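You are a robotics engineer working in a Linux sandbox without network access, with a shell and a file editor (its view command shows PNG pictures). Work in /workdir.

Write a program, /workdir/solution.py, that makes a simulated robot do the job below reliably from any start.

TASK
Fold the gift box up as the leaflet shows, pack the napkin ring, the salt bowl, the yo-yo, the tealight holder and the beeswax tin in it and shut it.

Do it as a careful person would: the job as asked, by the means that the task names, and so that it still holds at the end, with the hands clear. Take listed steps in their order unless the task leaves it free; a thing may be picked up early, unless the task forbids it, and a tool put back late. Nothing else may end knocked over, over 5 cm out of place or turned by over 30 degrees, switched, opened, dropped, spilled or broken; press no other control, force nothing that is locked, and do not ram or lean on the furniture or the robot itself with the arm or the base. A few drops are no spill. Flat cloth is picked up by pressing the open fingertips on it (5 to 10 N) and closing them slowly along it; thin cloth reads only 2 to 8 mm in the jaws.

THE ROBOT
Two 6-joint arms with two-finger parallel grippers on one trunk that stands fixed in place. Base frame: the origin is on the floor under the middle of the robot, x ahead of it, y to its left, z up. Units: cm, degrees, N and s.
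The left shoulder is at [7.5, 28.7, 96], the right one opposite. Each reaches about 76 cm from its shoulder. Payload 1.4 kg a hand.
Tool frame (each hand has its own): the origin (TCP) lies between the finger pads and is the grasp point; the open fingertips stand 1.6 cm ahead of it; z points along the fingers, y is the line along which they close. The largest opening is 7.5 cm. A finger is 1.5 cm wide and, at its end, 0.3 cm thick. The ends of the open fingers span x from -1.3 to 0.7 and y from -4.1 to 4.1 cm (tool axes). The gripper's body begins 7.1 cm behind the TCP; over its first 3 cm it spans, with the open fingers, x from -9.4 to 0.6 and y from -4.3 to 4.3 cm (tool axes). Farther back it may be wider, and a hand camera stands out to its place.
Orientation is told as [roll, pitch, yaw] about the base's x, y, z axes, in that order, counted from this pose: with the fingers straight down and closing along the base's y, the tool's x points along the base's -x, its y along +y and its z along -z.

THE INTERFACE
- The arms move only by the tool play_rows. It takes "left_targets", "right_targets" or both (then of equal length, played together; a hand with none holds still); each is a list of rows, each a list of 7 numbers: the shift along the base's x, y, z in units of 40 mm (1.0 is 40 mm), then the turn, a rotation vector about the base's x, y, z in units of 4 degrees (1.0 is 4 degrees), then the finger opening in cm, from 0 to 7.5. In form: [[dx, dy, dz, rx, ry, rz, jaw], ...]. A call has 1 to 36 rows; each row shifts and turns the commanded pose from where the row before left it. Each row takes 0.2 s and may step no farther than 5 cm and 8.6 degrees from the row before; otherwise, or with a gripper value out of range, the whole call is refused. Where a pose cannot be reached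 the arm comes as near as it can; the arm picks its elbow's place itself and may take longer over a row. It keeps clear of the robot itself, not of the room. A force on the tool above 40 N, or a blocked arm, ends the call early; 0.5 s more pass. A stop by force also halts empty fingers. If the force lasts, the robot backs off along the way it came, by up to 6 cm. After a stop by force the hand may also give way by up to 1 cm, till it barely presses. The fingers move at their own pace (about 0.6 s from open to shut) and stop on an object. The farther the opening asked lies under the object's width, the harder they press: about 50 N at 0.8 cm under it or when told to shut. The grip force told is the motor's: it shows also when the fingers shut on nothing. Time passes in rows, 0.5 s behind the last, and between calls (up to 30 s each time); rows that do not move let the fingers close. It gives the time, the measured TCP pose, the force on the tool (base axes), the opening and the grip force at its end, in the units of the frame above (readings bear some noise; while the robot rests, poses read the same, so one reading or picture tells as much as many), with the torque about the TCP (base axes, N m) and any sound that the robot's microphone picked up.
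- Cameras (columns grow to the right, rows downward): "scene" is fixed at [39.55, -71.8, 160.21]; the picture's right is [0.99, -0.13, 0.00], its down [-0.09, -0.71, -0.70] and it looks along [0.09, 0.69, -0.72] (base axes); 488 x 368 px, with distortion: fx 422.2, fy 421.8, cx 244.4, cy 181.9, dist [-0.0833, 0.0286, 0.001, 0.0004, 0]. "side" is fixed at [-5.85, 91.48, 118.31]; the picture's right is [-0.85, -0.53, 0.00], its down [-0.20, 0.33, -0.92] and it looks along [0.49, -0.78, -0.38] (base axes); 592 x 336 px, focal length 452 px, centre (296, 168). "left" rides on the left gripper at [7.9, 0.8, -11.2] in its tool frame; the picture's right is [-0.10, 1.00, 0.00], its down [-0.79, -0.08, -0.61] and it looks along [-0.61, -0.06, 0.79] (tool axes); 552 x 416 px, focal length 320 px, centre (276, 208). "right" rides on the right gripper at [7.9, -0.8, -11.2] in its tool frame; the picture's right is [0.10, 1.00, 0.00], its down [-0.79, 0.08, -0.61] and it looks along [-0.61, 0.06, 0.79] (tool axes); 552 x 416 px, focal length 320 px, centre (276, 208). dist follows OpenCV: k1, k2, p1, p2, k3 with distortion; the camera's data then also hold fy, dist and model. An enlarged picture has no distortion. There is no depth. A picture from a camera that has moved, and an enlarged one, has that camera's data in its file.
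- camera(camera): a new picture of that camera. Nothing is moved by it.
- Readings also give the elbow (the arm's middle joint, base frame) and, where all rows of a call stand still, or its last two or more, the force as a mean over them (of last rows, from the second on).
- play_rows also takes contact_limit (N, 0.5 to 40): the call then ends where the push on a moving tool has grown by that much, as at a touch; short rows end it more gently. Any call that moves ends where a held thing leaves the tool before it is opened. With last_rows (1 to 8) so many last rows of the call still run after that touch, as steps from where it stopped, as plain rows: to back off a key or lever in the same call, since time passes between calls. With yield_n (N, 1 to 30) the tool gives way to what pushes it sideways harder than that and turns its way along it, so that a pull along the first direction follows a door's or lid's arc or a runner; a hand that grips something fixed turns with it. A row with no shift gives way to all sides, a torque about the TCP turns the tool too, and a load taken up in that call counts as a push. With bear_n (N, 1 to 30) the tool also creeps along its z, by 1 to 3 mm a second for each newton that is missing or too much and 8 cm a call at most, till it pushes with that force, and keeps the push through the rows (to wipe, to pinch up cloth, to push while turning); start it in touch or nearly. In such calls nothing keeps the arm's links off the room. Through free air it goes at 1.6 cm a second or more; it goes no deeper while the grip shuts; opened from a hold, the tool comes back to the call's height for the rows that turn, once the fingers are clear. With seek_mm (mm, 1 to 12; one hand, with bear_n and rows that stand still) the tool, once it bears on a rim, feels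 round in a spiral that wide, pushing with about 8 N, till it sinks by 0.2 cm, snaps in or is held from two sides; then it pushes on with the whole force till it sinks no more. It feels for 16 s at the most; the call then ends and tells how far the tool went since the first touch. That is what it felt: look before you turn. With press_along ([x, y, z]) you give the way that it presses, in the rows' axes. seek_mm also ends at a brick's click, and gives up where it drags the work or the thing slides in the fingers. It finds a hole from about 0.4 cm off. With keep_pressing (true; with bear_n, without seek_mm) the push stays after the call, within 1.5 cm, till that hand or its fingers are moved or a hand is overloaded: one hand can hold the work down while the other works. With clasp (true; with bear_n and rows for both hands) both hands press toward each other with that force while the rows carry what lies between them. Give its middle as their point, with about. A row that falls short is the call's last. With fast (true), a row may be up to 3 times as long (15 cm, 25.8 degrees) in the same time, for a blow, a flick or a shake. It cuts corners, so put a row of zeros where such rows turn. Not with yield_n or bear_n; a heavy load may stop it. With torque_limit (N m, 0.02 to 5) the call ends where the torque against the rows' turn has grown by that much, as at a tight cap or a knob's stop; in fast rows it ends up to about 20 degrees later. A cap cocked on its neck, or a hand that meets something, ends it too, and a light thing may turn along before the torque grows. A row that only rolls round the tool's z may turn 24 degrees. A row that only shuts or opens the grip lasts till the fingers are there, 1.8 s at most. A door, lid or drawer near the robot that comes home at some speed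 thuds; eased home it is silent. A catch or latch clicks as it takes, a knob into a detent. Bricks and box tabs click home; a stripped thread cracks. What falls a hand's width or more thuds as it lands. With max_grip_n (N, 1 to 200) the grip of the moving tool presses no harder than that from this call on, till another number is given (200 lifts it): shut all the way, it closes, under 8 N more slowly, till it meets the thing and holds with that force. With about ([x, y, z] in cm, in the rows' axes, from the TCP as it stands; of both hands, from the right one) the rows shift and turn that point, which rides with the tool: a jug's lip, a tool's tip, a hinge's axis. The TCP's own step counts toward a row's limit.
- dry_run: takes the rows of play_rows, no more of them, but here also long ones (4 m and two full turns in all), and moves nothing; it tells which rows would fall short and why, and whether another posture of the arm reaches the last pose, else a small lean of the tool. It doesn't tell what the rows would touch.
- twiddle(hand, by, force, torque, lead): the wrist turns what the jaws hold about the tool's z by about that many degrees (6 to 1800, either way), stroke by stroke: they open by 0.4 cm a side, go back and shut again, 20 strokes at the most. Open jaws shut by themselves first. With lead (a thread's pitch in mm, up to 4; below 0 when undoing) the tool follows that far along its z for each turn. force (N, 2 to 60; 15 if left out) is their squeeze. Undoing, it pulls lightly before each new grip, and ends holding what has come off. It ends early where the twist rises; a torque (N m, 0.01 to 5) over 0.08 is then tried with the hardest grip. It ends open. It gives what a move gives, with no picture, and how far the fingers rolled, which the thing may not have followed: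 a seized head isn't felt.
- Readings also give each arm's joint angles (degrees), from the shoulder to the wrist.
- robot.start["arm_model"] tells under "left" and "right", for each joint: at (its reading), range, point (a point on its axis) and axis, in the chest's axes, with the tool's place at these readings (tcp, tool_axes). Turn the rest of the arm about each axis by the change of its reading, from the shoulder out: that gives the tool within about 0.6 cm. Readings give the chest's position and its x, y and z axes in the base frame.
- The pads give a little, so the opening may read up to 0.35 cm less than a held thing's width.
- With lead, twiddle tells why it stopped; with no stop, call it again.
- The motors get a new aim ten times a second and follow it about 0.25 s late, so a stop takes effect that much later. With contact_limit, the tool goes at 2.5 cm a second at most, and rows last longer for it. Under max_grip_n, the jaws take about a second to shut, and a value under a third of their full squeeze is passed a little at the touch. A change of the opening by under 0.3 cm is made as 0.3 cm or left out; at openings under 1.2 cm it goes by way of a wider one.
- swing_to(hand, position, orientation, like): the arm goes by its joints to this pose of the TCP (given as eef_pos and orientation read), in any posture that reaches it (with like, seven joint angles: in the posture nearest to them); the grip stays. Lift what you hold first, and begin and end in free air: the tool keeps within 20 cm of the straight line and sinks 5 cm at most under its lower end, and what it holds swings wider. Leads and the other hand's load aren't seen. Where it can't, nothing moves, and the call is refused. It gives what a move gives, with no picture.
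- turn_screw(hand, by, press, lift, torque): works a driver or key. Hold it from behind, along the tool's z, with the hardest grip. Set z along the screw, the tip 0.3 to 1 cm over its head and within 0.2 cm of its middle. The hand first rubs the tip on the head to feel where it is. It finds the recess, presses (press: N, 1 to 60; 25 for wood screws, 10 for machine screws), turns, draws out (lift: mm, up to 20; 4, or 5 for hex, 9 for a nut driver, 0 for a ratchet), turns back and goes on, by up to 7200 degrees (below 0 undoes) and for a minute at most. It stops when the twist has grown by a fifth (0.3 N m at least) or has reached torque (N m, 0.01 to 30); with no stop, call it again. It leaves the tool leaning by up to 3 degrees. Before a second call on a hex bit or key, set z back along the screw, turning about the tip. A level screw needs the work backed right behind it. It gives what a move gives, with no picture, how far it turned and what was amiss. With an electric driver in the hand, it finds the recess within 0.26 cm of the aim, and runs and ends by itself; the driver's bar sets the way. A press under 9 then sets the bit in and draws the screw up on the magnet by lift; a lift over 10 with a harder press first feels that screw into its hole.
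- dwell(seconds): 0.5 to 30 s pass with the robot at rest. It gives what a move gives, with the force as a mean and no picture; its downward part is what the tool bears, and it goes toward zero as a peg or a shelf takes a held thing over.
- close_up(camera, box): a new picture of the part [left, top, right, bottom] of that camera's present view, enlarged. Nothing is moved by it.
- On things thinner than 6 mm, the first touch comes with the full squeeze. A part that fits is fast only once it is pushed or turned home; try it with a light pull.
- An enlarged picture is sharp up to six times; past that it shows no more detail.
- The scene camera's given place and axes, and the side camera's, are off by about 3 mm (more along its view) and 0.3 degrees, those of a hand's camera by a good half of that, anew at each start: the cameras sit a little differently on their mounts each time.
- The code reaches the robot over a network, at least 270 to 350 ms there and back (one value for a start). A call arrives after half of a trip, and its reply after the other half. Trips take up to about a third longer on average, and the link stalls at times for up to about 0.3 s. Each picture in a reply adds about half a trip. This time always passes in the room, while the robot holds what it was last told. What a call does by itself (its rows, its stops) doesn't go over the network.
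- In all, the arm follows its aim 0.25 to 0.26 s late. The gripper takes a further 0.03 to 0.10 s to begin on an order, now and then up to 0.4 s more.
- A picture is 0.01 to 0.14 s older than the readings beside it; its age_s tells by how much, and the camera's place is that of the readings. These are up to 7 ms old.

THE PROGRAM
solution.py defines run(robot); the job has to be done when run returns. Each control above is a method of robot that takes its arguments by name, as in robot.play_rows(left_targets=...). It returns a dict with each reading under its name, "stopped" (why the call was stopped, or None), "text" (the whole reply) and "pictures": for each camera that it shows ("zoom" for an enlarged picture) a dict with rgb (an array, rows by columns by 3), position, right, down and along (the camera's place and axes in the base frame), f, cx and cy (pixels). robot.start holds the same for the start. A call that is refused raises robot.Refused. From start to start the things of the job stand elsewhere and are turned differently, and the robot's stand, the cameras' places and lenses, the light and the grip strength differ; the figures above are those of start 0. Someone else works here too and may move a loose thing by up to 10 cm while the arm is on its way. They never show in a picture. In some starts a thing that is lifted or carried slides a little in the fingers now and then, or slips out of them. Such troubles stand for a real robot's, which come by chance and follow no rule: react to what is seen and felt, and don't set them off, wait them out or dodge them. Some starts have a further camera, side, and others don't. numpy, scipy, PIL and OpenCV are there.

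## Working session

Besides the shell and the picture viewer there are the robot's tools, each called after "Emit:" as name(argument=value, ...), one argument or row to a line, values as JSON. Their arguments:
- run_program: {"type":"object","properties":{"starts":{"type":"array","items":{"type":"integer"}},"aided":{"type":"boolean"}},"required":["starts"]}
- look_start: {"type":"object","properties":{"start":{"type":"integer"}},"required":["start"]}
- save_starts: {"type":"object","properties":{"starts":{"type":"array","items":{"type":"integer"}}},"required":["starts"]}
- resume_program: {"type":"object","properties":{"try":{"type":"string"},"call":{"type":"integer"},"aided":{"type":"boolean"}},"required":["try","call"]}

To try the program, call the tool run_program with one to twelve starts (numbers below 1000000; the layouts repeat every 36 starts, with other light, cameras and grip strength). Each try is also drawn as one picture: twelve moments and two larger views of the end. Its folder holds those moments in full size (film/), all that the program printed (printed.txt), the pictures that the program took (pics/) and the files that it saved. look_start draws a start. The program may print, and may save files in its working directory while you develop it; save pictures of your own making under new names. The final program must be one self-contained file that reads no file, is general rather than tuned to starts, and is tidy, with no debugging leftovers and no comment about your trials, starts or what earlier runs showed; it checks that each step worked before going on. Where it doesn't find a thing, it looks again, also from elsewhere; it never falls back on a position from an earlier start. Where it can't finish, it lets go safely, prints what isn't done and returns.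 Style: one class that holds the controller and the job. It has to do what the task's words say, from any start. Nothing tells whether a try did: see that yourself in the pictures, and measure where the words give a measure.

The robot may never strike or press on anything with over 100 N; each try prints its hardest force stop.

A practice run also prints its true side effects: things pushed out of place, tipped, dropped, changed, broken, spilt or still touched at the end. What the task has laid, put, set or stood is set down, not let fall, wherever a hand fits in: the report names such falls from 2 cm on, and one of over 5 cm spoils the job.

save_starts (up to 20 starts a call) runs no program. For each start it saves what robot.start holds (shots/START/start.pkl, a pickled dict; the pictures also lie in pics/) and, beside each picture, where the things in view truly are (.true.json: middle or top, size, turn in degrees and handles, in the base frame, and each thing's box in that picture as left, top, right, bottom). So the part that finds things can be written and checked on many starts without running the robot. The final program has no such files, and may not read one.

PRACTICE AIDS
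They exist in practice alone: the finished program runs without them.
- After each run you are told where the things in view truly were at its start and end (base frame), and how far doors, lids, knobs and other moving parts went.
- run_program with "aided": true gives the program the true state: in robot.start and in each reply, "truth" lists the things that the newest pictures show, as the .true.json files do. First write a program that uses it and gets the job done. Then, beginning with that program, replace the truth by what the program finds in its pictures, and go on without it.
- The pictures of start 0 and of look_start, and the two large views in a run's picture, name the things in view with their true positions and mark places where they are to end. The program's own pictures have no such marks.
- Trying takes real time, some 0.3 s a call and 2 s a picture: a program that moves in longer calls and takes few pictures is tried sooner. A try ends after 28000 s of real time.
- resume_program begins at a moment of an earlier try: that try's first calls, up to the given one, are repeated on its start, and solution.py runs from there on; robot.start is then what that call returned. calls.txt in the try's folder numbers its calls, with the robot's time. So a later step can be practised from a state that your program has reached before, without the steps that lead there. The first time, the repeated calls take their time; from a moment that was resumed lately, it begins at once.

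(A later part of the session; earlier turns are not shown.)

```bash
cd /workdir && cat dev/base.py dev/ctl2.py dev/lib2.py
```

```text
import numpy as np, cv2, time, pickle
from scipy.spatial.transform import Rotation as Rot
from scipy.optimize import least_squares
np.set_printoptions(precision=2,suppress=True,linewidth=200)
R0=np.diag([-1.,1,-1])
def rv(v): return Rot.from_rotvec(v).as_matrix()
def lg(R): return Rot.from_matrix(R).as_rotvec()
def unit(v): v=np.asarray(v,float); return v/np.linalg.norm(v)
def rot(ax,deg): return rv(unit(ax)*np.radians(deg))
def T(R=np.eye(3),p=(0,0,0)):
    M=np.eye(4); M[:3,:3]=R; M[:3,3]=p; return M
def inv(M): return T(M[:3,:3].T,-M[:3,:3].T@M[:3,3])
def ap(M,P): return np.asarray(P,float)@M[:3,:3].T+M[:3,3]
def rpy2R(o): return Rot.from_euler('xyz',o,degrees=True).as_matrix()@R0
def R2rpy(R): return Rot.from_matrix(R@R0).as_euler('xyz',degrees=True)
def frame(z,x=None,y=None):
    z=unit(z)
    if x is not None:
        y=unit(np.cross(z,x)); x=np.cross(y,z)
    else:
        x=unit(np.cross(y,z)); y=np.cross(z,x)
    return np.stack([x,y,z],1)
J=[0,1,3,4,5,6]
SG={'left':1,'right':-1}
LO=np.array([-148,-88,2,-88,2,-118.]); HI=np.array([173,118,175,88,178,118.])
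FA=np.hypot(24.5,6); FB=np.degrees(np.arctan2(6,24.5))
def Rx(a): c,s=np.cos(np.radians(a)),np.sin(np.radians(a)); return np.array([[1,0,0],[0,c,-s],[0,s,c]])
def Ry(a): c,s=np.cos(np.radians(a)),np.sin(np.radians(a)); return np.array([[c,0,s],[0,1,0],[-s,0,c]])
def Rz(a): c,s=np.cos(np.radians(a)),np.sin(np.radians(a)); return np.array([[c,-s,0],[s,c,0],[0,0,1]])
def chain(h,q):
    g=SG[h]
    L=[T(Rz(-g*q[0]),(5.99,30*g,96))]
    for R,p in ((Ry(q[1]),(2,0,0)),(Ry(q[2]-90),(0,0,26.4)),(Ry(q[3]),(24.5,0,6)),(Rz(g*(q[4]-90)),(7.4,0,0)),(Rx(-g*q[5]),(0,0,0)),(Ry(90),(16.62,0,-4.4))):
        L.append(L[-1]@T(R,p))
    return L
def fk(h,q): return chain(h,q)[-1]
def ik(h,M):
    """joint angles and the least margin to a limit (deg); negative if out of reach"""
    g=SG[h]; w=ap(M,(-4.4,0,-16.62))-(5.99,30*g,96)
    a=np.degrees(np.arctan2(w[1],w[0])); R=Rz(-a)@M[:3,:3]@Ry(-90); z=R[:,0]
    b=np.degrees(np.arcsin(np.clip(z[1],-1,1))); ph=np.degrees(np.arctan2(-z[2],z[0]))
    if ph<-90: ph+=360
    X=Rz(-b)@Ry(-ph)@R; r=np.degrees(np.arctan2(X[2,1],X[1,1]))
    u=np.hypot(w[0],w[1])-2-7.4*np.cos(np.radians(ph)); v=w[2]+7.4*np.sin(np.radians(ph)); d=np.hypot(u,v)
    e=np.degrees(np.arccos(np.clip((d*d-26.4**2-FA**2)/(2*26.4*FA),-1,1)))
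    q2=np.degrees(np.arctan2(u,v)-np.arctan2(FA*np.sin(np.radians(e)),26.4+FA*np.cos(np.radians(e))))
    q3=e+FB
    q=np.array([-g*a,q2,q3,ph-q2-q3+90,90+g*b,-g*r])
    return q,min(np.min(q-LO),np.min(HI-q),(26.4+FA-0.3-d)*8)
def proj(c,P):
    d=np.asarray(P)-c['position']; z=d@c['along']; x=(d@c['right'])/z; y=(d@c['down'])/z
    if 'dist' in c:
        k1,k2,p1,p2,k3=c['dist']; r=x*x+y*y; g=1+k1*r+k2*r*r+k3*r**3
        x,y=x*g+2*p1*x*y+p2*(r+2*x*x),y*g+p1*(r+2*y*y)+2*p2*x*y
    return np.stack([c['cx']+c['f']*x,c['cy']+c.get('fy',c['f'])*y],-1)
def camT(c): return T(Rot.from_matrix(np.stack([c['right'],c['down'],c['along']],1)).as_matrix(),c['position'])
def nudge(C,x): return C@T(rv(np.radians(x[3:6])),x[:3])
def jac(h,q,tip=(0,0,0)):
    L=chain(h,q); g=SG[h]; p=ap(L[-1],tip)
    A=np.array([M[:3,:3]@a for M,a in zip(L,[(0,0,-g),(0,1,0),(0,1,0),(0,1,0),(0,0,g),(-g,0,0)])])
    return np.vstack([np.cross(A,[p-M[:3,3] for M in L[:6]]).T,A.T])
HANDS=('left','right')
LOG=open('log.txt','w')
def say(*a): print(*a,file=LOG,flush=True)
SHORT={'left front ear':'LFE','right front ear':'RFE','left back ear':'LBE','right back ear':'RBE','left side':'LS','right side':'RS','front wall':'FW','wall top':'WT','inner wall':'IW','back wall':'BW','lid':'LID','left lid wing':'LW','right lid wing':'RW','lid flap':'FL'}
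MOUNT={h:T(Rot.from_matrix([[-0.097*g,-0.787,-0.61],[0.995,-0.077*g,-0.06*g],[0,-0.612,0.791]]).as_matrix(),(7.95,0.8*g,-11.25)) for h,g in SG.items()}
KJ=np.array([80,80,80,10,10,10.])
LAG=np.array([.17,.36,.27,.21,.24,.24])
DOWN=(0,0,-1)
def sin(a): return np.sin(np.radians(a))
def cos(a): return np.cos(np.radians(a))
K=dict
class Ctl:
    """keys: p,R,push in frame s.F; tip=(x,side,z): tool point (x, side*w/2, z); w opening; sq squeeze under w; v cm/row; n least rows"""
    def __init__(s,robot,cal):
        s.r=robot; s.last=robot.start; s.cal={h:np.array(cal[h]) for h in HANDS}; s.ang={}; s.note()
        s.jaw={h:float(np.clip(s.last[h+'_gripper_width'],0,7.5)) for h in HANDS}
        s.B=s.F=boxpose(robot.start['truth']); s.cams={}; s.qd={}; s.way={h:np.zeros(6) for h in HANDS}; s.cmd={}; s.key={}
        for h in HANDS: s.key[h]=K(w=s.jaw[h],sq=0,tip=np.array((0,0,1.65))); s.sync(h)
    def note(s):
        pickle.dump({k:v for k,v in s.last.items() if k!='pictures'},open('last.pkl','wb'))
        for t in s.last['truth']:
            if 'now' in t and t['name'][9:] in SHORT: s.ang[SHORT[t['name'][9:]]]=t['now']
        s.ang['IN']=s.ang.get('IW',0)+s.ang.get('WT',0)
    def sync(s,h): s.cmd[h]=s.read(h); s.key[h].update(M=s.true(h),push=np.zeros(3)); s.qd[h]=ik(h,s.cmd[h])[0]
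    def read(s,h): return T(rpy2R(s.last[h+'_orientation']),s.last[h+'_eef_pos'])
    def true(s,h): return calfk(h,ik(h,s.read(h))[0],s.cal[h])
    def w(s,h): return s.last[h+'_gripper_width']
    def toq(s,h,W):
        M=W
        for i in range(3):
            E=calfk(h,ik(h,M)[0],s.cal[h]); M=T(W[:3,:3]@E[:3,:3].T@M[:3,:3],M[:3,3]+W[:3,3]-E[:3,3])
        return ik(h,M)
    def point(s,k,tip=None): return np.array(k['tip'] if tip is None else tip)*(1,k['w']/2,1)
    def resolve(s,a,k):
        b={**a,**{n:k[n] for n in ('w','sq','tip') if n in k}}; Fr=s.F[:3,:3]
        R=Fr@k['R'] if 'R' in k else a['M'][:3,:3]
        p=ap(s.F,k['p']) if 'p' in k else ap(a['M'],s.point(a,b['tip']))+Fr@k.get('by',(0,0,0))
        b['M']=T(R,p-R@s.point(b))
        if 'push' in k: b['push']=Fr@k['push']
        return b
    def swing(s,h,**k):
        w=k.get('w',s.key[h]['w']); b=s.resolve(s.key[h],k); q,m=s.toq(h,b['M']); M=fk(h,q)
        if m<0: say('LIMIT swing',h,q,m); raise RuntimeError('limit')
        s.last=s.r.swing_to(hand=h,position=M[:3,3].tolist(),orientation=R2rpy(M[:3,:3]).tolist(),like=np.insert(q,2,0).tolist()); s.cmd[h]=M; s.key[h]=b; s.qd[h]=q; s.note()
    def go(s,left=None,right=None,hold=0,**kw):
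        P={h:(w if isinstance(w,list) else [w]) for h,w in (('left',left),('right',right)) if w is not None}
        rows={h:[] for h in P}; low=np.full(4,99.)
        for j in range(max(map(len,P.values()))):
            Kk={h:P[h][j] if j<len(P[h]) else {} for h in P}; A=dict(s.key); Bk={h:s.resolve(A[h],Kk[h]) for h in P}
            n=int(np.ceil(max(max(np.linalg.norm(Bk[h]['M'][:3,3]-A[h]['M'][:3,3])/Kk[h].get('v',2),np.degrees(np.linalg.norm(lg(Bk[h]['M'][:3,:3]@A[h]['M'][:3,:3].T)))/Kk[h].get('deg',6),Kk[h].get('n',1),np.linalg.norm(Bk[h]['push']-A[h]['push'])/3) for h in P)-1e-6))
            for t in np.arange(1,n+1)/n:
                for h in P:
                    a,b=A[h],Bk[h]; mix=lambda x,y: x+t*(y-x); ta,tb=s.point(a,b['tip']),s.point(b); tip=mix(ta,tb)
                    R=rv(lg(b['M'][:3,:3]@a['M'][:3,:3].T)*t)@a['M'][:3,:3]
                    q,m=s.toq(h,T(R,mix(ap(a['M'],ta),ap(b['M'],tb))-R@tip)); w=mix(a['w'],b['w']); tg=tablegap(h,q,w)
                    q=q+np.degrees(jac(h,q,tip)[:3].T@mix(a['push'],b['push'])/100/KJ); m=min(m,ik(h,fk(h,q))[1])
                    if m<-8: say('LIMIT',h,j,q,m); raise RuntimeError('limit')
                    q=np.clip(q,np.maximum(LO,(-999,-999,22,-999,0,-999)),HI)
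                    s.way[h]=np.clip(s.way[h]+(q-s.qd[h])/0.08,-1,1); s.qd[h]=q; M=fk(h,q+LAG*s.way[h])
                    jaw=float(np.clip(w-b['sq'],0,7.5))
                    if abs(jaw-s.jaw[h])>=0.299 or jaw in (0,7.5): s.jaw[h]=jaw
                    rows[h].append((M,s.jaw[h]))
                    qw=q if m<low[0] else qw; low[:3]=np.minimum(low[:3],(m,bodygap(h,q,w),tg))
                low[3]=min(low[3],gap(s.qd['left'],s.qd['right'],s.jaw['left'],s.jaw['right']))
            s.key.update(Bk)
        if (low<(2,1,0.3,1.5)).any(): say('   TIGHT joint/body/table/arms',low.round(1),qw.round() if low[0]<2 else '')
        for h in P: rows[h]+=[rows[h][-1]]*hold
        i=0
        while i<len(rows[h]):
            s.last=s.r.play_rows(**{h+'_targets':[s.row(h,*a) for a in rows[h][i:i+36]] for h in P},**kw); s.note()
            for l in s.last.get('text','').splitlines():
                if not l.startswith(('left_','right_','time_s','chest','truth','left joints','right joints','stops so far')): say('   >',l[:100])
            if s.last['stopped']:
                if 'left the tool' in s.last['stopped']:
                    import re; m=re.search(r'row (\d+)',s.last['stopped']); i+=int(m[1])-1 if m else 36
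                    for g in HANDS: s.cmd[g]=s.read(g)
                    continue
                for g in HANDS: s.cmd[g]=s.read(g)
                for h in P: s.sync(h)
                return False
            i+=36
        return True
    def row(s,h,M,jaw):
        d=M[:3,3]-s.cmd[h][:3,3]; d=np.round(d*min(1,4.9/(np.linalg.norm(d)+1e-9)),2); r=np.degrees(lg(M[:3,:3]@s.cmd[h][:3,:3].T)); r=np.round(r*min(1,8.4/(np.linalg.norm(r)+1e-9)),1)
        s.cmd[h]=T(rv(np.radians(r))@s.cmd[h][:3,:3],s.cmd[h][:3,3]+d); return np.r_[d/4,r/4,jaw].tolist()
    def state(s,tag='',*hs):
        tr=s.last['truth']; b=[t for t in tr if t['name']=='gift box'][0]; Fi=inv(s.F); B=inv(s.B)@boxpose(tr); out=[]
        for h in hs:
            M=Fi@s.true(h); k=s.key[h]
            out.append(f"{h[0]}{ap(M,s.point({**k,'w':s.w(h)})).round(1)} dR{(Fi[:3,:3]@np.degrees(lg(s.true(h)[:3,:3]@k['M'][:3,:3].T))).round().astype(int)} w{s.w(h)} g{s.last[h+'_gripper_force']:.0f} F{(Fi[:3,:3]@s.last[h+'_contact_force']).round().astype(int)}")
        say(tag,'box%.1f,%.1f,%.0f'%(*B[:2,3],np.degrees(lg(B[:3,:3])[2])),*(['tilt',b['tilt']] if b['tilt'] else []),' '.join('%s=%.0f'%(SHORT[t['name'][9:]],t['now']) for t in tr if abs(t.get('now',0))>=1.5),*out)
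    def pic(s,h):
        r=s.r.camera(camera=h); s.last={**s.last,'truth':r['truth']}; s.note(); s.cams[h]=r['pictures'][h]; return r['pictures'][h]
    def zoom(s,cam,p,r):
        c=s.r.start['pictures'].get(cam) or s.cams.get(cam) or s.pic(cam); p=ap(s.F,p)
        if cam in HANDS: C=s.true(cam)@MOUNT[cam]; c={**c,'position':C[:3,3],'right':C[:3,0],'down':C[:3,1],'along':C[:3,2]}
        u,v=proj(c,p); z=(p-c['position'])@c['along']; h,w=c['rgb'].shape[:2]; a=c['f']*r/z; b=a*w/h
        return s.r.close_up(camera=cam, box=[int(max(0,u-b)),int(max(0,v-a)),int(min(w,u+b)),int(min(h,v+a))])
    def find(s): s.B=s.F=s.B if 'Mock' in str(type(s.r)) else boxpose(s.last['truth'])
def margin(s,h,keys):
    a=s.key[h]; m=99
    for k in keys:
        a=s.resolve(a,k); q,j=ik(h,a['M']); m=min(m,j/4,bodygap(h,q,a['w']),tablegap(h,q,a['w'])*2)
        if m<-2: break
    return m
def park(s,h):
    s.F=np.eye(4); g=SG[h]; s.swing(h,R=Rz(35*g)@frame((0.4,0,-1),x=(-1,0,0)),p=(33,52*g,98),tip=(0,0,1.65))
HINGE={'LS':(0,(-9.15,0),4.88),'RS':(180,(9.15,0),4.88),'IN':(90,(0,-14.9),4.93),'LW':(0,(-8.7,25),4.09),'RW':(180,(8.7,25),4.09),'FL':(-90,(0,32.9),4.07)}
RR=lambda fl,roll,pitch=0: Ry(roll)@Rx(pitch)@frame(DOWN,y=(fl,0,0))
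TIPZ={'left':1.7,'right':1.55}
def fold(s,n,N=18,G=12,G2=10,top=50,goal=78,hands=HANDS):
    a,p,L=HINGE[n]; h=fl=None
    for k in range(8):
        if h and n!='LS': s.pic(h)
        s.find(); H=s.F=s.B@T(Rz(a),(*p,0)); a0=s.ang.get(n,0); d=min(3,7.1-L*cos(a0)); first=a0<8; r0=-4 if first else 0; tr=[]
        if a0>goal: break
        m,h,fl,p1=max((min(6,margin(s,g,[K(R=RR(f,r,pp),p=(dd,0,0.3),tip=(0,f,1.65),w=w) for r,pp,w,dd in ((-4,0 if first else p1,7.5,2.5),(top,p1,1,3))]))-0.03*abs(p1),g,f,p1) for g in ([h] if h else hands) for f in ([fl] if fl else (1,-1)) for p1 in (-35,-25,-15,0,15,25,35))
        if first: p1=0
        go=lambda *k,**kw: s.go(**{h:list(k)},**kw); R=lambda r: RR(fl,r,p1); tip=(-0.6*np.sign(p1)*fl,fl,TIPZ[h])
        def note(r): tr.append('%s:%.0f/%.1f/%d/%.1f'%(r,s.ang.get(n,0),s.w(h),s.last[h+'_gripper_force'],ap(inv(boxpose(s.last['truth'])@T(Rz(a),(*p,0)))@s.true(h),(0,fl*s.w(h)/2,1.7))[0]))
        if k==0: park(s,HANDS[h=='left']); s.F=H; s.swing(h,R=R(0),p=(2,0,9),tip=tip,w=s.jaw[h])
        go(K(R=R(r0*.7),p=(d,0,1.5+L*sin(a0)),w=7.5,sq=0,tip=tip),K(p=(d,0,1.2)),K(p=(d,0,0.1),v=0.4),K(R=R(r0),p=(d,0,0.3),push=(0,0,-N)),K(w=d+L*cos(a0)-0.3,sq=6,n=2),hold=2,max_grip_n=G if first else G2); note('bit')
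        w=s.w(h)
        if first: go(K(w=w,R=R(0)),K(R=R(22),w=w-0.3,deg=5),hold=2); note(22)
        else:
            go(K(R=R(top-8),w=w-1.5,deg=5)); note(top-8)
            if s.w(h)<3.2: go(K(w=1,R=R(top),n=5),hold=10); note(top)
            else: go(K(w=s.w(h),R=R(top)),hold=8); note(top)
        go(K(w=s.w(h),sq=0),K(R=R(0),w=7.5),K(push=(0,0,0)),K(by=(0,0,6))); s.state(f"{n} m{m:.1f} {h[0]}{fl} p{p1} "+' '.join(tr))
    return h,fl
def carry(s,h,fl,x,goal,y=0):
    s.find(); go=lambda *k,**kw: s.go(**{h:list(k)},**kw)
    go(K(R=RR(fl,0),p=(x,y,7),tip=(0,0,1.65),w=4,sq=0),K(p=(x,y,2)),K(w=0),hold=3,max_grip_n=20)
    s.F=T(Rz(goal[2]),(*goal[:2],74)); go(K(R=RR(fl,0),p=(x,y,2.1),v=1.2,deg=3),K(p=(x,y,2),n=2),K(w=3),K(by=(0,0,7))); s.B=s.F; s.state('carried')
def press(s,h,x,y,pitch=25,N=16,w=7):
    g=SG[h]; s.F=s.B; R=RR(g,0,-g*pitch); tip=(0.6,0,TIPZ[h])
    s.swing(h,R=R,p=(x,y,10),tip=tip,w=s.jaw[h],sq=0)
    s.go(**{h:[K(p=(x,y,1.3),w=w),K(p=(x,y,0.1),v=0.4),K(p=(x,y,0.3),push=(0,0,-N))]})
def release(s,h): s.F=s.B; s.go(**{h:[K(push=(0,0,0)),K(by=(0,0,9))]})
def ear(s,h,sx,sy,wend=1.6):
    g=SG[h]; s.find(); go=lambda *k,**kw: s.go(**{h:list(k)},**kw)
    P=lambda u,v,z=1.6: (sx*(9.15-u),sy*(9.33-v),z); R=RR(g,0,-g*32); tip=(-0.6,-sx*g,TIPZ[h]); r=3.6
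    go(K(R=R,tip=tip,p=P(-3.2,-3.4,6.5),w=1.3,sq=0),K(p=P(-3.2,-3.4)),K(p=P(-1,-3.5)))
    for a in (30,60,90): go(K(p=P(r*sin(a-15),-r*cos(a-15))),K(p=P(r*sin(a),-r*cos(a)),w=1.3+a/23)); s.state(' ear%d'%a,h)
    go(K(p=P(3.5,1)),K(p=P(3,2),w=4.2),K(p=P(2.4,2.6),w=3)); s.state(' ear',h)
    go(K(p=P(wend-0.15,2.6),w=wend,n=3),hold=8,max_grip_n=20); s.state(' pinch',h)
    go(K(p=P(4.5,2.2),w=6.5,n=3),K(p=P(4.2,-1.2)),K(p=P(4.2,-1.5,6.5))); s.state(' free')
def gripside(s,h,sx,y,pitch=28,N=12,lean=7):
    g=SG[h]; s.find(); R=RR(g,sx*lean,-g*pitch); tip=(0.6,0,TIPZ[h]); x=sx*9.2
    s.go(**{h:[K(R=R,p=(x+sx*.7,y,7),tip=tip,w=4,sq=0),K(p=(x,y,1.2)),K(w=0,n=3)]},hold=2,max_grip_n=20)
    s.go(**{h:[K(p=(x,y,0.1),v=0.4),K(p=(x,y,0.3),push=(0,0,-N))]})
def letgo(s,h): s.go(**{h:[K(push=(0,0,0)),K(by=(0,0,0.3)),K(w=3,n=2),K(by=(0,0,8))]})
```

```bash
cd /workdir && cat dev/box0.py dev/col1.py dev/lib3.py mk.sh mock.py lg.sh
```

```text
def sym(half): return half+[(-x,y) for x,y in half[::-1]]
PANELS={'floor':(None,None,None,sym([(9.15,-9.65),(9.15,9.65)])),
 'FW':('floor',(0,-9.65),(-1,0),sym([(9.25,-14.57),(9.25,-9.65)])),'WT':('FW',(0,-14.57),(-1,0),sym([(8.86,-15.24),(8.86,-14.57)])),'IW':('WT',(0,-15.24),(-1,0),sym([(8.58,-19.83),(8.86,-15.24)])),
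 'BW':('floor',(0,9.65),(1,0),sym([(9.14,9.65),(9.14,14.55)])),'LID':('BW',(0,14.55),(1,0),sym([(8.74,14.55),(8.74,32.9)])),'FL':('LID',(0,32.9),(1,0),sym([(8.22,32.9),(7.04,36.97)]))}
for c,g in (('L',-1),('R',1)):
    m=lambda P:[(g*x,y) for x,y in P]
    PANELS[c+'S']=('floor',(9.15*g,0),(0,-g),m([(9.15,-9.33),(14.03,-9.33),(14.03,9.33),(9.15,9.33)]))
    PANELS[c+'FE']=(c+'S',(0,-9.33),(-1,0),m([(9.46,-9.33),(9.46,-15.21),(12.83,-15.21),(13.84,-13.19),(13.84,-9.33)]))
    PANELS[c+'BE']=(c+'S',(0,9.33),(1,0),m([(13.84,9.33),(13.84,13.02),(12.84,15.04),(9.45,15.04),(9.45,9.33)]))
    PANELS[c+'W']=('LID',(8.7*g,0),(0,-g),m([(8.74,15.18),(9.97,15.64),(11.19,16.83),(12.79,19.66),(12.79,30.66),(8.74,32.24)]))
def frames(ang):
    F={}
    for n,(par,p,a,_) in PANELS.items():
        F[n]=np.eye(4) if par is None else F[par]@T(rot((*a,0),ang.get(n,0)),(*p,0.15))@T(p=(-p[0],-p[1],-0.15))
    return F
def grid(poly):
    poly=np.array(poly,np.float32); lo,hi=poly.min(0),poly.max(0)
    return np.array([(x,y,0.15) for x in np.linspace(lo[0],hi[0],int(hi[0]-lo[0])+2) for y in np.linspace(lo[1],hi[1],int(hi[1]-lo[1])+2) if cv2.pointPolygonTest(poly,(float(x),float(y)),True)>-0.1])
GRID={n:grid(v[3]) for n,v in PANELS.items()}
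def cloud(B,ang): F=frames(ang); return np.vstack([ap(B@F[n],GRID[n]) for n in F])
def handgap(h,q,w,P,skip=0):
    x,y,z=ap(inv(fk(h,q)),P).T; t=1.65-z; u=abs(y)-w/2
    fin=np.max([-u,(u-0.3-0.27*t)*.96,x-0.6,(-x-0.6-0.84*t)*.77,-t,t-8.7],0)+9*(t<skip)
    body=np.max([x-0.6,-9.4-x,abs(y)-5.3,z+7.1,-10.2-z],0)
    cam=np.linalg.norm([x-7.95,y-0.8*SG[h],z+11.25],axis=0)-2
    a,b,r=caps(h,q,w); k=[1,2,3,4,7]; d=segd(a[k,None],b[k,None],P[None,::3],P[None,::3])-r[k,None]
    return min(fin.min(),body.min(),cam.min(),d.min())
TRAY=dict(LS=90,RS=90,LFE=90,RFE=90,LBE=90,RBE=90,FW=90,WT=90,IW=90)
CAPS=[(1,(0,0,0),(0,0.4,28.2),7.4),(2,(0,0,6.6),(25.9,0,7.5),3.7),(3,(-1,0,2),(7.3,0,7),3.2),(3,(0.9,-1.1,0.5),(0.9,1.1,0.5),4.0),(6,(-4.5,0,-16.8),(-4.5,0,-13),2.6),
 (6,(-0.5,-4.8,-9),(-0.5,4.8,-9),0.5),(6,(-9,-4.6,-8.6),(-9,4.6,-8.6),0.3),(6,(-1.2,0,-13.8),(9.5,0,-11.2),0.6)]
def segd(a,b,c,d):
    u=b-a;v=d-c;w=a-c; A=(u*u).sum(-1)+1e-9;B=(u*v).sum(-1);C=(v*v).sum(-1)+1e-9;D=(u*w).sum(-1);E=(v*w).sum(-1)
    t=np.clip((B*E-C*D)/(A*C-B*B+1e-9),0,1); r=np.clip((B*t+E)/C,0,1); t=np.clip((B*r-D)/A,0,1)
    return np.linalg.norm(w+t[...,None]*u-r[...,None]*v,axis=-1)
def caps(h,q,w=7.5):
    C=CAPS+[(6,(0,g*w/2,1),(x,g*(w/2+2.3),-5.8),0.2) for g in (1,-1) for x in (0.6,-9)]
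    L=chain(h,q); return np.array([ap(L[k],a) for k,a,b,r in C]),np.array([ap(L[k],b) for k,a,b,r in C]),np.array([c[3] for c in C])
def gap(ql,qr,wl=7.5,wr=7.5):
    a,b,r=caps('left',ql,wl); c,d,t=caps('right',qr,wr)
    return (segd(a[:,None],b[:,None],c[None],d[None])-r[:,None]-t[None]).min()
def bodygap(h,q,w=7.5):
    a,b,r=caps(h,q,w); P=a[2:,None]+np.linspace(0,1,9)[None,:,None]*(b-a)[2:,None]
    D=np.stack([P[...,0]-16.3,np.maximum(P[...,2]-86.3,79.4-P[...,2])],-1)
    d=np.linalg.norm(np.maximum(D,0),axis=-1)+np.minimum(D.max(-1),0)
    v=lambda *p: np.array(p,float); g=SG[h]
    return min((d-r[2:,None]).min(),(segd(a[1:],b[1:],v(1.8,0,86),v(1.8,0,150))-r[1:]).min()-2,(segd(a[2:],b[2:],v(6,30*g,86),v(6,30*g,96))-r[2:]).min()-5.7,(segd(a[3:],b[3:],a[0],b[0])-r[3:]).min()-4.8)
def tablegap(h,q,w=7.5):
    a,b,r=caps(h,q,w); return min((b[:,2]-r).min(),(a[:8,2]-r[:8]).min())-74
def arc(s,h,axis,point,deg,step=5,**kw):
    M=inv(s.F)@s.key[h]['M']; p=ap(M,s.point(s.key[h])); n=int(np.ceil(abs(deg)/step)); point=np.array(point,float)
    return [K(R=rot(axis,a)@M[:3,:3],p=point+rot(axis,a)@(p-point),**kw) for a in np.arange(1,n+1)/n*deg]
def lidframe(s): return s.lid
def turn(s,yaw,tilt=0):
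    s.F=s.E; G=T(Rz(yaw)@Rx(tilt)); M=G@inv(s.E)@s.key['right']['M']; s.go(right=K(R=M[:3,:3],p=ap(M,s.point(s.key['right'])),deg=3,push=(0,0,-6)))
    s.lid=s.E@G@inv(s.E)@s.lid; s.E=s.E@T(Rz(yaw))
def airfold(s,n,cone,top,wait=15,r=2.6):
    h='left'; go=lambda *k,**kw: s.go(**{h:list(k)},**kw)
    s.F=lidframe(s)@{'LW':T(p=(-8.7,13.3,0)),'RW':T(Rz(180),(8.7,13.3,0)),'FL':T(Rz(-90),(0,18.35,0))}[n]
    z=np.array((cos(cone),sin(cone),0)); R=frame(z,y=(0,0,-1)); p=np.array((-r,0,0)); up={'LW':(0,1,0),'RW':(0,-1,0),'FL':(-1,0,0)}[n]; up=np.array(up)*4.5
    go(K(R=R,p=p+up,tip=(0,0,1.7),w=6,sq=0),K(p=p),K(w=0,n=4),hold=2,max_grip_n=40); s.state(n+' grip',h)
    for k in range(2): go(*arc(s,h,(0,1,0),(0,0,0),top/2)); s.state(n+' roll',h)
    s.last=s.r.dwell(seconds=wait); s.zoom('scene',(4,0,0),16); s.pic(h); s.state('held')
    go(*arc(s,h,(0,1,0),(0,0,0),-top*0.38),K(w=4,n=2),K(by=up if n!='FL' else (-5*cos(top*.62),0,5*sin(top*.62)))); s.pic(h); s.state(n+' free',h)
def aim(az,el,roll): return Rz(az)@Ry(el)@Rx(roll)@frame((1,0,0),x=(0,0,1))
def on(n,x,y,z=0,**a): return ap(frames({**TRAY,**a})[n],(x,y,z))
def travel(s,h,ang,B=None,**k):
    b=s.resolve(s.key[h],k); q0=ik(h,s.key[h]['M'])[0]; q1,m=ik(h,b['M']); w=max(b['w'],s.key[h]['w']); o=HANDS[h=='left']; qo=ik(o,s.key[o]['M'])[0]; P=cloud(s.B if B is None else B,{**TRAY,**ang})
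    if m<0: say('LIMIT travel',h,q1); raise RuntimeError('limit')
    def free(q): return np.array((bodygap(h,q,w)-2,tablegap(h,q,w)-4,handgap(h,q,w,P)-2,(gap(q,qo,w,s.w(o)) if h=='left' else gap(qo,q,s.w(o),w))-3))
    need=np.minimum(np.minimum(free(q0),free(q1))-0.3,0); rng=np.random.default_rng(0)
    line=lambda a,b,d=4: np.linspace(a,b,int(abs(b-a).max()/d)+2)
    ok=lambda a,b: all((free(q)>=need).all() for q in line(a,b)[::-1])
    trees=[[[q0]],[[q1]]]
    for i in range(3000):
        v=np.clip((q0+q1)/2+rng.normal(size=6)*min(i,45),LO+(5,5,22,8,10,5),HI-8); A,Bt=trees[i%2],trees[1-i%2]
        near=lambda t,v: min(t,key=lambda p:np.linalg.norm(p[-1]-v)); a=near(A,v); d=v-a[-1]; v=a[-1]+d*min(1,20/(abs(d).max()+1e-6))
        if not ok(a[-1],v): continue
        A.append(a+[v]); c=near(Bt,v)
        if ok(c[-1],v): path=(a+[v]+c[::-1])[::1-2*(i%2)]; break
    else: raise RuntimeError('no way %s'%need)
    if need.min()<-1.5: say('  travel need',need,i)
    Q=[]
    while len(path)>1:
        j=next(j for j in range(len(path)-1,0,-1) if j==1 or ok(path[0],path[j])); Q+=list(line(path[0],path[j],5)[1:]); path=path[j:]
    Fi=inv(s.F); Ms=[Fi@fk(h,q) for q in Q]
    s.go(**{h:[K(R=M[:3,:3],p=M[:3,3],tip=(0,0,0),v=3.5,deg=8) for M in Ms]+[K(tip=b['tip'],w=b['w'],sq=b['sq'])]})
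def place(s,G,ex,ey,yaw,tilt,N=6):
    s.F=s.B=T(Rz(yaw)@Rx(tilt),(ex,ey,74))@T(p=(0,9.8,0)); d=Rx(-tilt)@(0,0,-1)
    s.go(right=[K(push=d),K(R=G[:3,:3],p=ap(G,s.point(s.key['right'])),deg=3,v=1),K(push=N*d)])
def crease(s,n,A,R,p,out,top,wait=15):
    h='left'; go=lambda *k,**kw: s.go(**{h:list(k)},**kw); s.F=s.B
    def at(th,off=(0,0,0),**k): F=frames({**A,n:th})[n]; return K(R=F[:3,:3]@R,p=ap(F,np.add(p,off)),**k)
    go(K(w=5,sq=0)); travel(s,h,A,**at(0,out,tip=(0,0,1.7))); s.pic(h); go(at(0),K(w=0,n=4),hold=2,max_grip_n=40); s.state(n+' grip',h)
    for a,b in ((0,100),(100,top)): go(*[at(t) for t in np.linspace(a,b,int((b-a)/5)+1)[1:]]); s.state(n+' roll',h)
    s.last=s.r.dwell(seconds=wait); s.zoom('scene',at(0)['p'],16); s.pic(h); s.state('held')
    go(*[at(t) for t in np.linspace(top,top*.6,10)],K(w=2.5,n=2),at(top*.6,out)); s.pic(h); s.state(n+' free',h); A[n]=top*.59
def pinch(s,n,A,g,b=4.3,sl=1.8,top=158):
    h='left'; go=lambda *k,**kw: s.go(**{h:list(k)},**kw); s.F=s.B@frames(A)['LID']
    def key(b,phi,w,y=29,z=0): return K(R=Ry(g*phi)@frame((-g*sin(14-6*g),-cos(14-6*g),0),x=(-g,0,0)),tip=(0.6,g,1.7),p=(g*(8.7-b),y,z),w=w)
    def at(th):
        u,z=b+4.09*cos(th),0.25+4.09*sin(th); phi=max(0,np.degrees(np.arctan2(u,z)-np.arcsin(min(1,sl/np.hypot(u,z))))); return key(b,phi,u*sin(phi)+z*cos(phi))
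    go(K(by=(0,4.5,0)),key(2.5,10,7.5,38.5,-1.5),key(2.5,10,7.5,z=-1.3),key(b,40,7.5,z=-0.3)); s.state('in',h)
    def shut(phi,w): return {**key(b,phi,w),'sq':w-1.6,'deg':3}
    go(shut(40,6.1),hold=2,max_grip_n=12); s.state('bit',h)
    go(shut(30,4.7),shut(20,3.4),max_grip_n=12); s.state('20',h)
    go(shut(10,2.3),shut(0,1.7),hold=3,max_grip_n=12); s.state('0',h)
    s.last=s.r.dwell(seconds=6); s.state('held',h)
    go({**key(b,5,3.5),'sq':0},key(4,15,7.5,z=-1),key(3,15,7.5,z=-1),key(3,15,7.5,39,-1)); s.pic(h); s.state('free'); A[n]=93
#!/bin/bash
cd /workdir; cat dev/base.py dev/cal0.py dev/calvals.py <(sed -n '/^def boxpose/,$p' dev/ctl0.py) dev/col1.py dev/ctl2.py "$@" > solution.py
cat >> solution.py <<'F'
_run=run
def run(robot):
    pickle.dump({k:v for k,v in robot.start.items() if k!='pictures'},open('first.pkl','wb')); _run(robot)
F
"""Kinematic stand-in: checks that solution.py runs and stays within the joint limits."""
import sys,os,json,glob,pickle,runpy
exec(open('/workdir/dev/base.py').read())
class Mock:
    class Refused(Exception): pass
    def __init__(s,n):
        s.start=pickle.load(open(f'/workdir/shots/{n}/start.pkl','rb')); d={}
        for f in glob.glob(f'/workdir/shots/{n}/pics/*.true.json'):
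            for t in json.load(open(f))['things']: d[t['name']]=t
        s.start['truth']=list(d.values())
        if len(sys.argv)>2: s.start.update(pickle.load(open(glob.glob('/workdir/runs/%03d_*/%s.pkl'%(abs(int(sys.argv[2])),'last' if int(sys.argv[2])<0 else 'first'))[0],'rb')))
        s.st=dict(s.start); s.n=0; s.st.update({h+'_mean force':[0,0,0] for h in SG})
    def out(s): s.n+=1; return dict(s.st)
    def swing_to(s,hand,position,orientation,like=None):
        q,m=ik(hand,T(rpy2R(orientation),position))
        if m<0: raise s.Refused(f'swing {hand} {q} {m}')
        s.st[hand+'_eef_pos']=position; s.st[hand+'_orientation']=orientation; return s.out()
    def play_rows(s,**k):
        for h in SG:
            for r in k.get(h+'_targets',[]):
                r=np.array(r); assert np.linalg.norm(r[:3])<=1.25 and np.linalg.norm(r[3:6])<=2.15,r
                s.st[h+'_eef_pos']=(s.st[h+'_eef_pos']+r[:3]*4).tolist(); s.st[h+'_orientation']=R2rpy(rv(np.radians(r[3:6]*4))@rpy2R(s.st[h+'_orientation'])).tolist(); s.st[h+'_gripper_width']=r[6]
        return s.out()
    def __getattr__(s,a): return lambda **k: s.out()
os.makedirs('/tmp/mock',exist_ok=True); os.chdir('/tmp/mock')
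m=Mock(int(sys.argv[1]))
try: runpy.run_path('/workdir/solution.py')['run'](m); print('mock ok',m.n,'calls')
except Exception:
    import traceback; print(''.join(traceback.format_exc().splitlines(True)[-9:])); os.system('tail -2 log.txt')
os.system('grep -B1 -e TIGHT log.txt | cut -c1-70 | tail -20')
#!/bin/bash
cd /workdir; d=$(ls -d runs/* | tail -1); echo $d; sed -E 's/ (IW|FW|WT|LS|RS|LBE|RBE|LFE|RFE)=(89|90|91)//g' $d/log.txt | cut -c1-220 | grep -v -e "joint angles" -e elbow -e chest; tail -1 $d/calls.txt
```

```bash
cd /workdir && for f in f3 f4 f5 f6 f7 f11 f12 f13; do echo "#### $f"; cat dev/$f.py; done; cat dev/cal0.py dev/vis0.py
```

```text
#### f3
def run(robot):
    s=Ctl(robot,CAL[7])
    h,fl=fold(s,'LS'); carry(s,h,fl,-9.4,(39,14,-6)); fold(s,'RS'); s.last=robot.dwell(seconds=0.5)
    fold(s,'LW',top=58,goal=84); fold(s,'RW',top=58,goal=84); fold(s,'FL',top=58,goal=84)
#### f4
def run(robot):
    s=Ctl(robot,CAL[7]); carry(s,'left',1,9.4,(37,7.5,0))
    s.swing('right',R=RR(-1,0,32),p=(-10,-13,10))
    for sx in (1,-1):
        s.go(left=K(R=RR(1,0,-28),p=(9*sx,7,9)),right=K(p=(9*sx,-13,9)))
        gripside(s,'left',sx,5); ear(s,'right',sx,-1); letgo(s,'left'); s.go(left=K(p=(9*sx,13,9)))
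        gripside(s,'right',sx,-4.5); ear(s,'left',sx,1); letgo(s,'right')
    s.go(left=K(p=(0,18,12)),right=K(p=(0,-18,12))); s.zoom('scene',(0,0,2),16)
#### f5
def run(robot):
    s=Ctl(robot,CAL[7]); h='right'; go=lambda *k,**kw: s.go(**{h:list(k)},**kw); R=lambda r: RR(1,r)
    gripside(s,'left',-1,3); B=s.B; FW=B@T(Rz(90),(0,-9.65,0))
    s.F=FW; s.swing(h,R=R(-45),p=(-13,0,7),tip=(0,1,1.55)); go(K(R=R(-55),p=(-12.5,0,2),w=0),K(p=(-12,0,1.2),v=0.5))
    s.F=B; s.go(left=[K(push=(0,0,0)),K(p=(-9.2,3,4.5),R=RR(1,-17,-28),v=0.8)]); s.state('lifted','left')
    s.F=FW; go(K(p=(-8,0,1.2),v=0.7),K(p=(-7.6,0,3),v=0.7)); s.state('under',h)
    s.F=B; s.go(left=[K(p=(-9.2,3,0.2),v=0.5),K(p=(-9.15,3,0.3),R=RR(1,1,-28),push=(0,0,-16))]); s.F=FW; s.state('down',h)
    go(*[K(R=R(r),p=(x,0,z),w=w,v=0.8) for x,z,r,w in ((-6.6,4.8,-52,0),(-4.8,6.5,-45,0),(-2.6,7.7,-35,3),(-0.3,8.3,-25,6))])
    for x,z,r,w,F,t in ((2.7,7.8,-20,6,(3,0,-2),0),(4,5.2,-15,6,(1,0,-6),10),(3.8,3.4,-5,4.4,(0,0,-6),0),(3.4,2,0,3.7,(0,0,-6),0),(3,1,0,3.2,(0,0,-6),0)):
        go(K(R=R(r),p=(x,0,z),w=w,v=0.8,push=F),hold=t); s.state('%.1f,%.1f'%(x,z),h)
    s.zoom('scene',(0,0,3),10)
    for G in (15,25,35,50): go(K(p=(1.2,0,1),w=1.4,sq=2,n=3,push=(0,0,-3)),max_grip_n=G,hold=3); s.state('closing',h)
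    go(K(sq=2),hold=4); s.state('closed',h)
    go(K(w=4,sq=0,p=(2.3,0,1.5),n=2,push=(0,0,0)),K(by=(0,0,8))); s.state('free',h)
    go(K(w=0,p=(0.33,0,7),tip=(0,0,1.55)),K(p=(0.33,0,5.1),v=0.4))
    for F in (6,12,20): go(K(push=(0,0,-F)),hold=3); s.state('press',h)
    go(K(push=(0,0,0)),K(by=(0,-3,4))); s.state('free',h); s.F=B; letgo(s,'left'); s.zoom('scene',(0,-5,3),12)
#### f6
def run(robot):
    s=Ctl(robot,CAL[7]); h='right'; go=lambda *k,**kw: s.go(**{h:list(k)},**kw)
    say([k for k in robot.start])
    park(s,'left'); s.find()
    s.swing(h,R=RR(-1,0),p=(0,-9.3,8),tip=(0,0,1.55))
    go(K(w=7.5,p=(0,-9.3,6.2)),K(p=(0,-9.3,5.0),v=0.4))
    for F in (4,8,14,20):
        go(K(push=(0,0,-F)),hold=3); s.state('press',h); say({k:v for k,v in s.last.items() if k not in robot.start})
    go(K(push=(0,0,0)),K(by=(0,0,4))); s.state('free',h)
    s.last=robot.dwell(seconds=10); s.state('later')
    go(K(R=RR(-1,0,-30),p=(0,-4,8))); s.zoom(h,(0,-9,1),5)
#### f7
def run(robot):
    s=Ctl(robot,CAL[7]); park(s,'right'); s.find(); h='left'; go=lambda *k,**kw: s.go(**{h:list(k)},**kw)
    R=RR(1,0,22)
    s.swing(h,R=R,p=(-9.15,-0.5,8),tip=(0,0,1.7)); go(K(w=4,sq=0),K(p=(-9.15,-0.5,2)),K(w=0,n=3),hold=2,max_grip_n=40); s.state('grip',h)
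    go(*arc(s,h,(-1,0,0),(0,9.65,0.15),45,push=(0,0,-1))); s.state('45',h)
    go(*arc(s,h,(-1,0,0),(0,9.65,0.15),45,push=(0,0,-3))); s.state('90',h)
    s.last=robot.dwell(seconds=20); s.state('held',h)
    go(*arc(s,h,(-1,0,0),(0,9.65,0.15),-90,push=(0,0,0))); s.state('down',h)
    go(K(w=4,n=2),K(by=(0,0,7)),K(p=(-6,8,25),R=Rz(90)@RR(1,0,-45)),K(p=(-6,20,31))); s.pic('scene'); s.state('free')
    s.find(); s.swing('right',R=Rz(90)@RR(1,0),p=(0,-9.3,8),tip=(0,0,1.55)); s.go(right=[K(w=4,sq=0),K(p=(0,-9.3,1.2)),K(w=0,n=3),K(push=(0,0,-6))],max_grip_n=40)
    s.go(right=arc(s,'right',(1,0,0),(0,-9.8,0),15)); s.pic('scene'); s.state('tilted','right'); say([t for t in s.last['truth'] if 'lid' in t['name'] or 'back wall' in t['name']])
#### f11
def run(robot):
    s=Ctl(robot,CAL[7]); s.jaw['right']=s.key['right']['w']=0
    G=inv(T(Rz(1.1)@Rx(15),(38.2,-2.0,74))@T(p=(0,9.8,0)))@s.key['right']['M']; A=dict(BW=31)
    s.F=np.eye(4); s.go(left=K(by=(0,5,0))); park(s,'left')
    place(s,G,43,-9,39,30); s.pic('scene'); say([(t['name'],t['centre']) for t in s.last['truth'] if 'lid' in t['name']],ap(s.B,on('LID',0,23.7,**A)))
    crease(s,'LW',A,frame((0,-1,0),y=(0,0,1)),(-11.1,29.3,0.15),(0,5.5,0),143,6); pinch(s,'LW',A,-1)
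    crease(s,'RW',A,frame((0,-1,0),y=(0,0,-1)),(11.1,29.3,0.15),(0,5.5,0),143,6); pinch(s,'RW',A,1)
    park(s,'left'); place(s,G,41,-6,0,0); A['BW']=33
    crease(s,'FL',A,frame((sin(40),-cos(40),0),y=(0,0,-1)),(3,34.5,0.15),(-2,4.5,0),120,6)
#### f12
ITEMS={'napkin ring':((0.3,0.3),4.6),'tealight holder':((-5.2,-3.9),5.4),'yo-yo':((5.2,-3.9),5.2),'salt bowl':((-5.2,4),5.4),'beeswax tin':((5.2,4),5.0)}
def run(robot):
    s=Ctl(robot,CAL[7]); s.jaw['right']=s.key['right']['w']=0; s.B=T(Rz(0),(40.7,2.5,74)); G=inv(s.B)@s.key['right']['M']; A=dict(BW=32,LW=85,RW=85,FL=72)
    park(s,'left'); place(s,G,43,-9,15,22); E=T(Rz(15),(43,-9,74)); s.F=E; tip=(0,0,1.65)
    lid=lambda t,b,l,z=-0.1: Rx(t)@(on('LID',0,27,z,BW=b,LID=l)+(0,9.8,0))
    s.go(left=K(w=0)); travel(s,'left',A,p=lid(22,32,0,-2.5),R=aim(-90,25,80),tip=tip)
    def both(t,b,l,e): M=T(Rx(t))@T(p=(0,9.8,0))@G; return K(p=lid(t,b,l),R=aim(-90,e,80)),K(R=M[:3,:3],p=ap(M,tip),push=(0,0,-6),deg=3)
    L,R=zip(*[both(*a) for a in ((22,33,0,25),(11,44,2,25),(0,54,8,30),(0,63,16,40),(0,72,28,45),(0,80,38,45))]); s.go(left=list(L),right=list(R)); s.last=robot.dwell(seconds=12); s.pic('left'); s.state('creased','left')
    s.go(left=[both(*a)[0] for a in ((0,72,28,45),(0,58,22,40),(0,40,15,25))]+[K(by=(0,3,-1))]); s.B=s.F=E@T(p=(0,9.8,0)); s.go(right=[K(push=(0,0,0)),K(w=4,n=2),K(by=(0,0,8))]); s.pic('left'); s.pic('scene'); s.state('free'); s.find()
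    h='right'; go=lambda *k,**kw: s.go(**{h:list(k)},**kw)
    P={'napkin ring':(27.1,-15.5,None),'salt bowl':(35.4,-21.7,None),'yo-yo':(56.1,-23.1,None),'tealight holder':(25.9,-23.5,-4),'beeswax tin':(42.2,-41.3,None)}
    for n,(spot,d) in ITEMS.items():
        x,y,az=P[n]; az=np.degrees(np.arctan2(y+30,x-6)) if az is None else az; el=70 if x>30 else 83 if y>-20 else 88
        s.F=T(p=(x,y,74)); travel(s,h,dict(BW=38,LID=14),p=(0,0,8),R=aim(az,el,180),tip=(0,0,1.6),w=7.5,sq=0)
        go(K(p=(0,0,3)),K(p=(0,0,0.6),v=0.8),K(w=d-0.2,sq=1,n=3),hold=3,max_grip_n=20); s.state(n,h)
        go(K(by=(0,0,7.5))); s.F=s.B; go(K(p=(*spot,8),R=aim(0,el,180)),K(p=(*spot,2)),K(p=(*spot,0.85),v=0.4),K(w=d+0.6,sq=0,n=3),K(by=(0,0,8)))
        s.pic(h); say([(t['name'],ap(inv(s.B),t['centre'])) for t in s.last['truth'] if t['name']==n])
    s.pic('scene'); s.state('packed')
#### f13
def run(robot):
    s=Ctl(robot,CAL[7]); A=dict(BW=39,LID=10,LW=85,RW=85,FL=72); tip=(0,0,1.65)
    s.go(right=K(w=0)); travel(s,'right',A,p=(0,-15,11),R=aim(65,40,270),tip=tip)
    s.go(left=K(w=0,p=on('LID',0,27,-1,**A),R=aim(-90,25,80)))
    for b,l,e in ((45,12,25),(58,18,30),(68,27,40),(77,38,45),(84,52,45),(88,62,45),(90,72,45)):
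        s.go(left=K(p=on('LID',0,27,-0.2,BW=b,LID=l),R=aim(-90,e,80),v=1))
        if b>60: s.pic('right'); s.state((b,l),'left')
    s.zoom('scene',(0,0,5),15)
def grav(h,q):
    L=chain(h,q); g=SG[h]
    ax=[(0,0,-g),(0,1,0),(0,1,0),(0,1,0),(0,0,g),(-g,0,0)]
    ms=[(1,1.3,(0,0,13)),(2,0.85,(12,0,5)),(3,0.5,(6,0,5)),(4,0.4,(0,0,0)),(5,0.8,(6,0,0))]
    P=[(k,m*0.0981,ap(L[k],p)) for k,m,p in ms]; out=np.zeros(6)
    for j in range(1,5):
        a=L[j][:3,:3]@ax[j]; d=sum(m*(p-L[j][:3,3]) for k,m,p in P if k>=j); out[j]=d[0]*a[1]-d[1]*a[0]
    return out
def calfk(h,q,x):
    dq=x[:6].copy(); dq[1:5]+=x[17:21]*grav(h,q)[1:5]; o=np.array((6,30*SG[h],96))
    return T(p=o)@nudge(np.eye(4),x[6:12])@T(p=-o)@nudge(fk(h,q+dq),np.r_[x[12:17],0])
PRIOR=np.array([0,0,0,0,0,0, 0,0,0, 0,-1.2,0, 0,0,0,0,0, 0.06,0.03,0.45,0.7])
PSD=np.array([0.6,1,1,2.5,1.5,3, 1,0.5,0.5, 0.2,0.6,0.2, 0.17,0.17,0.25,0.17,0.17, 0.04,0.1,0.3,0.5])
from scipy.ndimage import map_coordinates, gaussian_filter
HALF=np.array([(3.3,-19.83),(3.5,-20.12),(6.5,-20.12),(6.7,-19.83),(8.58,-19.83),(8.86,-15.25),(8.86,-14.6),(9.25,-14.6),(9.25,-9.95),(9.15,-9.65),(9.15,-9.33),(9.46,-9.33),(9.46,-15.21),(12.83,-15.21),(13.84,-13.19),(13.84,-9.33),(14.03,-9.33),(14.03,9.33),(13.84,9.33),(13.84,13.02),(12.84,15.04),(9.45,15.04),(9.45,9.33),(9.14,9.33),(9.14,14.55),(8.74,14.55),(8.74,15.18),(9.97,15.64),(11.19,16.83),(12.79,19.66),(12.79,30.66),(8.74,32.24),(8.74,32.91),(8.22,32.91),(7.04,36.97)])
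SLOT=np.array([(3.21,-9.09),(3.21,-8.68),(6.83,-8.68),(6.83,-9.09)])
def outline(half=None,slot=None,step=0.5,counts=None):
    half=HALF if half is None else half; slot=SLOT if slot is None else slot
    P=[];D=[]
    ref=(np.vstack([HALF,HALF[::-1]*(-1,1)]),SLOT,SLOT[::-1]*(-1,1))
    for poly,p0 in zip((np.vstack([half,half[::-1]*(-1,1)]),slot,slot[::-1]*(-1,1)),ref):
        for a,b,a0,b0 in zip(poly,np.roll(poly,-1,0),p0,np.roll(p0,-1,0)):
            L=np.linalg.norm(b0-a0); n=int(round(L/step))
            if L<0.45: continue
            for t in (np.arange(n)+0.5)/n: P.append([*(a+t*(b-a)),0.3]); D.append([*unit(b-a),0])
    return np.array(P),np.array(D)
def handmask(h,uv):
    u=uv[:,0] if h=='left' else 552-uv[:,0]; v=uv[:,1]
    top=np.interp(u,[45,52,120,165,186,210,213,275,280,350,352,372,400,490,535,540],[420,310,250,200,162,162,340,340,300,298,146,146,190,258,310,420])
    return (v<top)&(uv[:,0]>3)&(uv[:,0]<549)&(v>3)&(v<412)
def pin(C,P,c):
    p=ap(inv(C),P); return p[:,:2]/np.maximum(p[:,2:],1)*c['f']+(c['cx'],c['cy'])
def edges(g,uv,n,R):
    t=np.arange(-R-1,R+1.01,0.5); X=uv[:,None]+t[None,:,None]*n[:,None]-0.5
    v=map_coordinates(g,[X[...,1],X[...,0]],order=1,mode='nearest'); d=v[:,:-2]-v[:,2:]; t=t[1:-1]
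    k=1+np.argmax((d*(1-0.4*np.abs(t)/R))[:,1:-1],1); i=np.arange(len(k)); a,b,c=d[i,k-1],d[i,k],d[i,k+1]
    return t[k]+0.5*np.clip(0.5*(a-c)/np.minimum(a-2*b+c,-1e-6),-1,1),b
def nudge(C,x): return C@T(rv(np.radians(x[3:6])),x[:3])
def fitcam(c,h,C0,radii=(30,20,12,6,3,2)):
    P,D=outline(); rgb=c['rgb'].astype(float); g=gaussian_filter(rgb[...,0]*0.7+rgb[...,1]*0.3,0.7); x=np.zeros(6)
    for R in radii:
        C=nudge(C0,x); uv=pin(C,P,c); t=pin(C,P+0.01*D,c)-uv; t/=np.linalg.norm(t,axis=1)[:,None]; n=np.stack([-t[:,1],t[:,0]],1)
        off,st=edges(g,uv,n,R); m=uv+off[:,None]*n; ok=handmask(h,uv)&handmask(h,m)&(st>10)
        f=lambda x: np.r_[np.sum((pin(nudge(C0,x),P[ok],c)-m[ok])*n[ok],1),x/[1,1,1,3,3,3]*R/4]
        sol=least_squares(f,x,loss='cauchy',f_scale=R/6); x=sol.x
    r=sol.fun[:-6]; cov=np.linalg.inv(sol.jac.T@sol.jac)
    return nudge(C0,x),dict(ok=ok,m=m,n=n,r=r,sd=np.sqrt(np.diag(cov)),vis=handmask(h,uv).sum(),inl=(abs(r)<0.7).sum())
```

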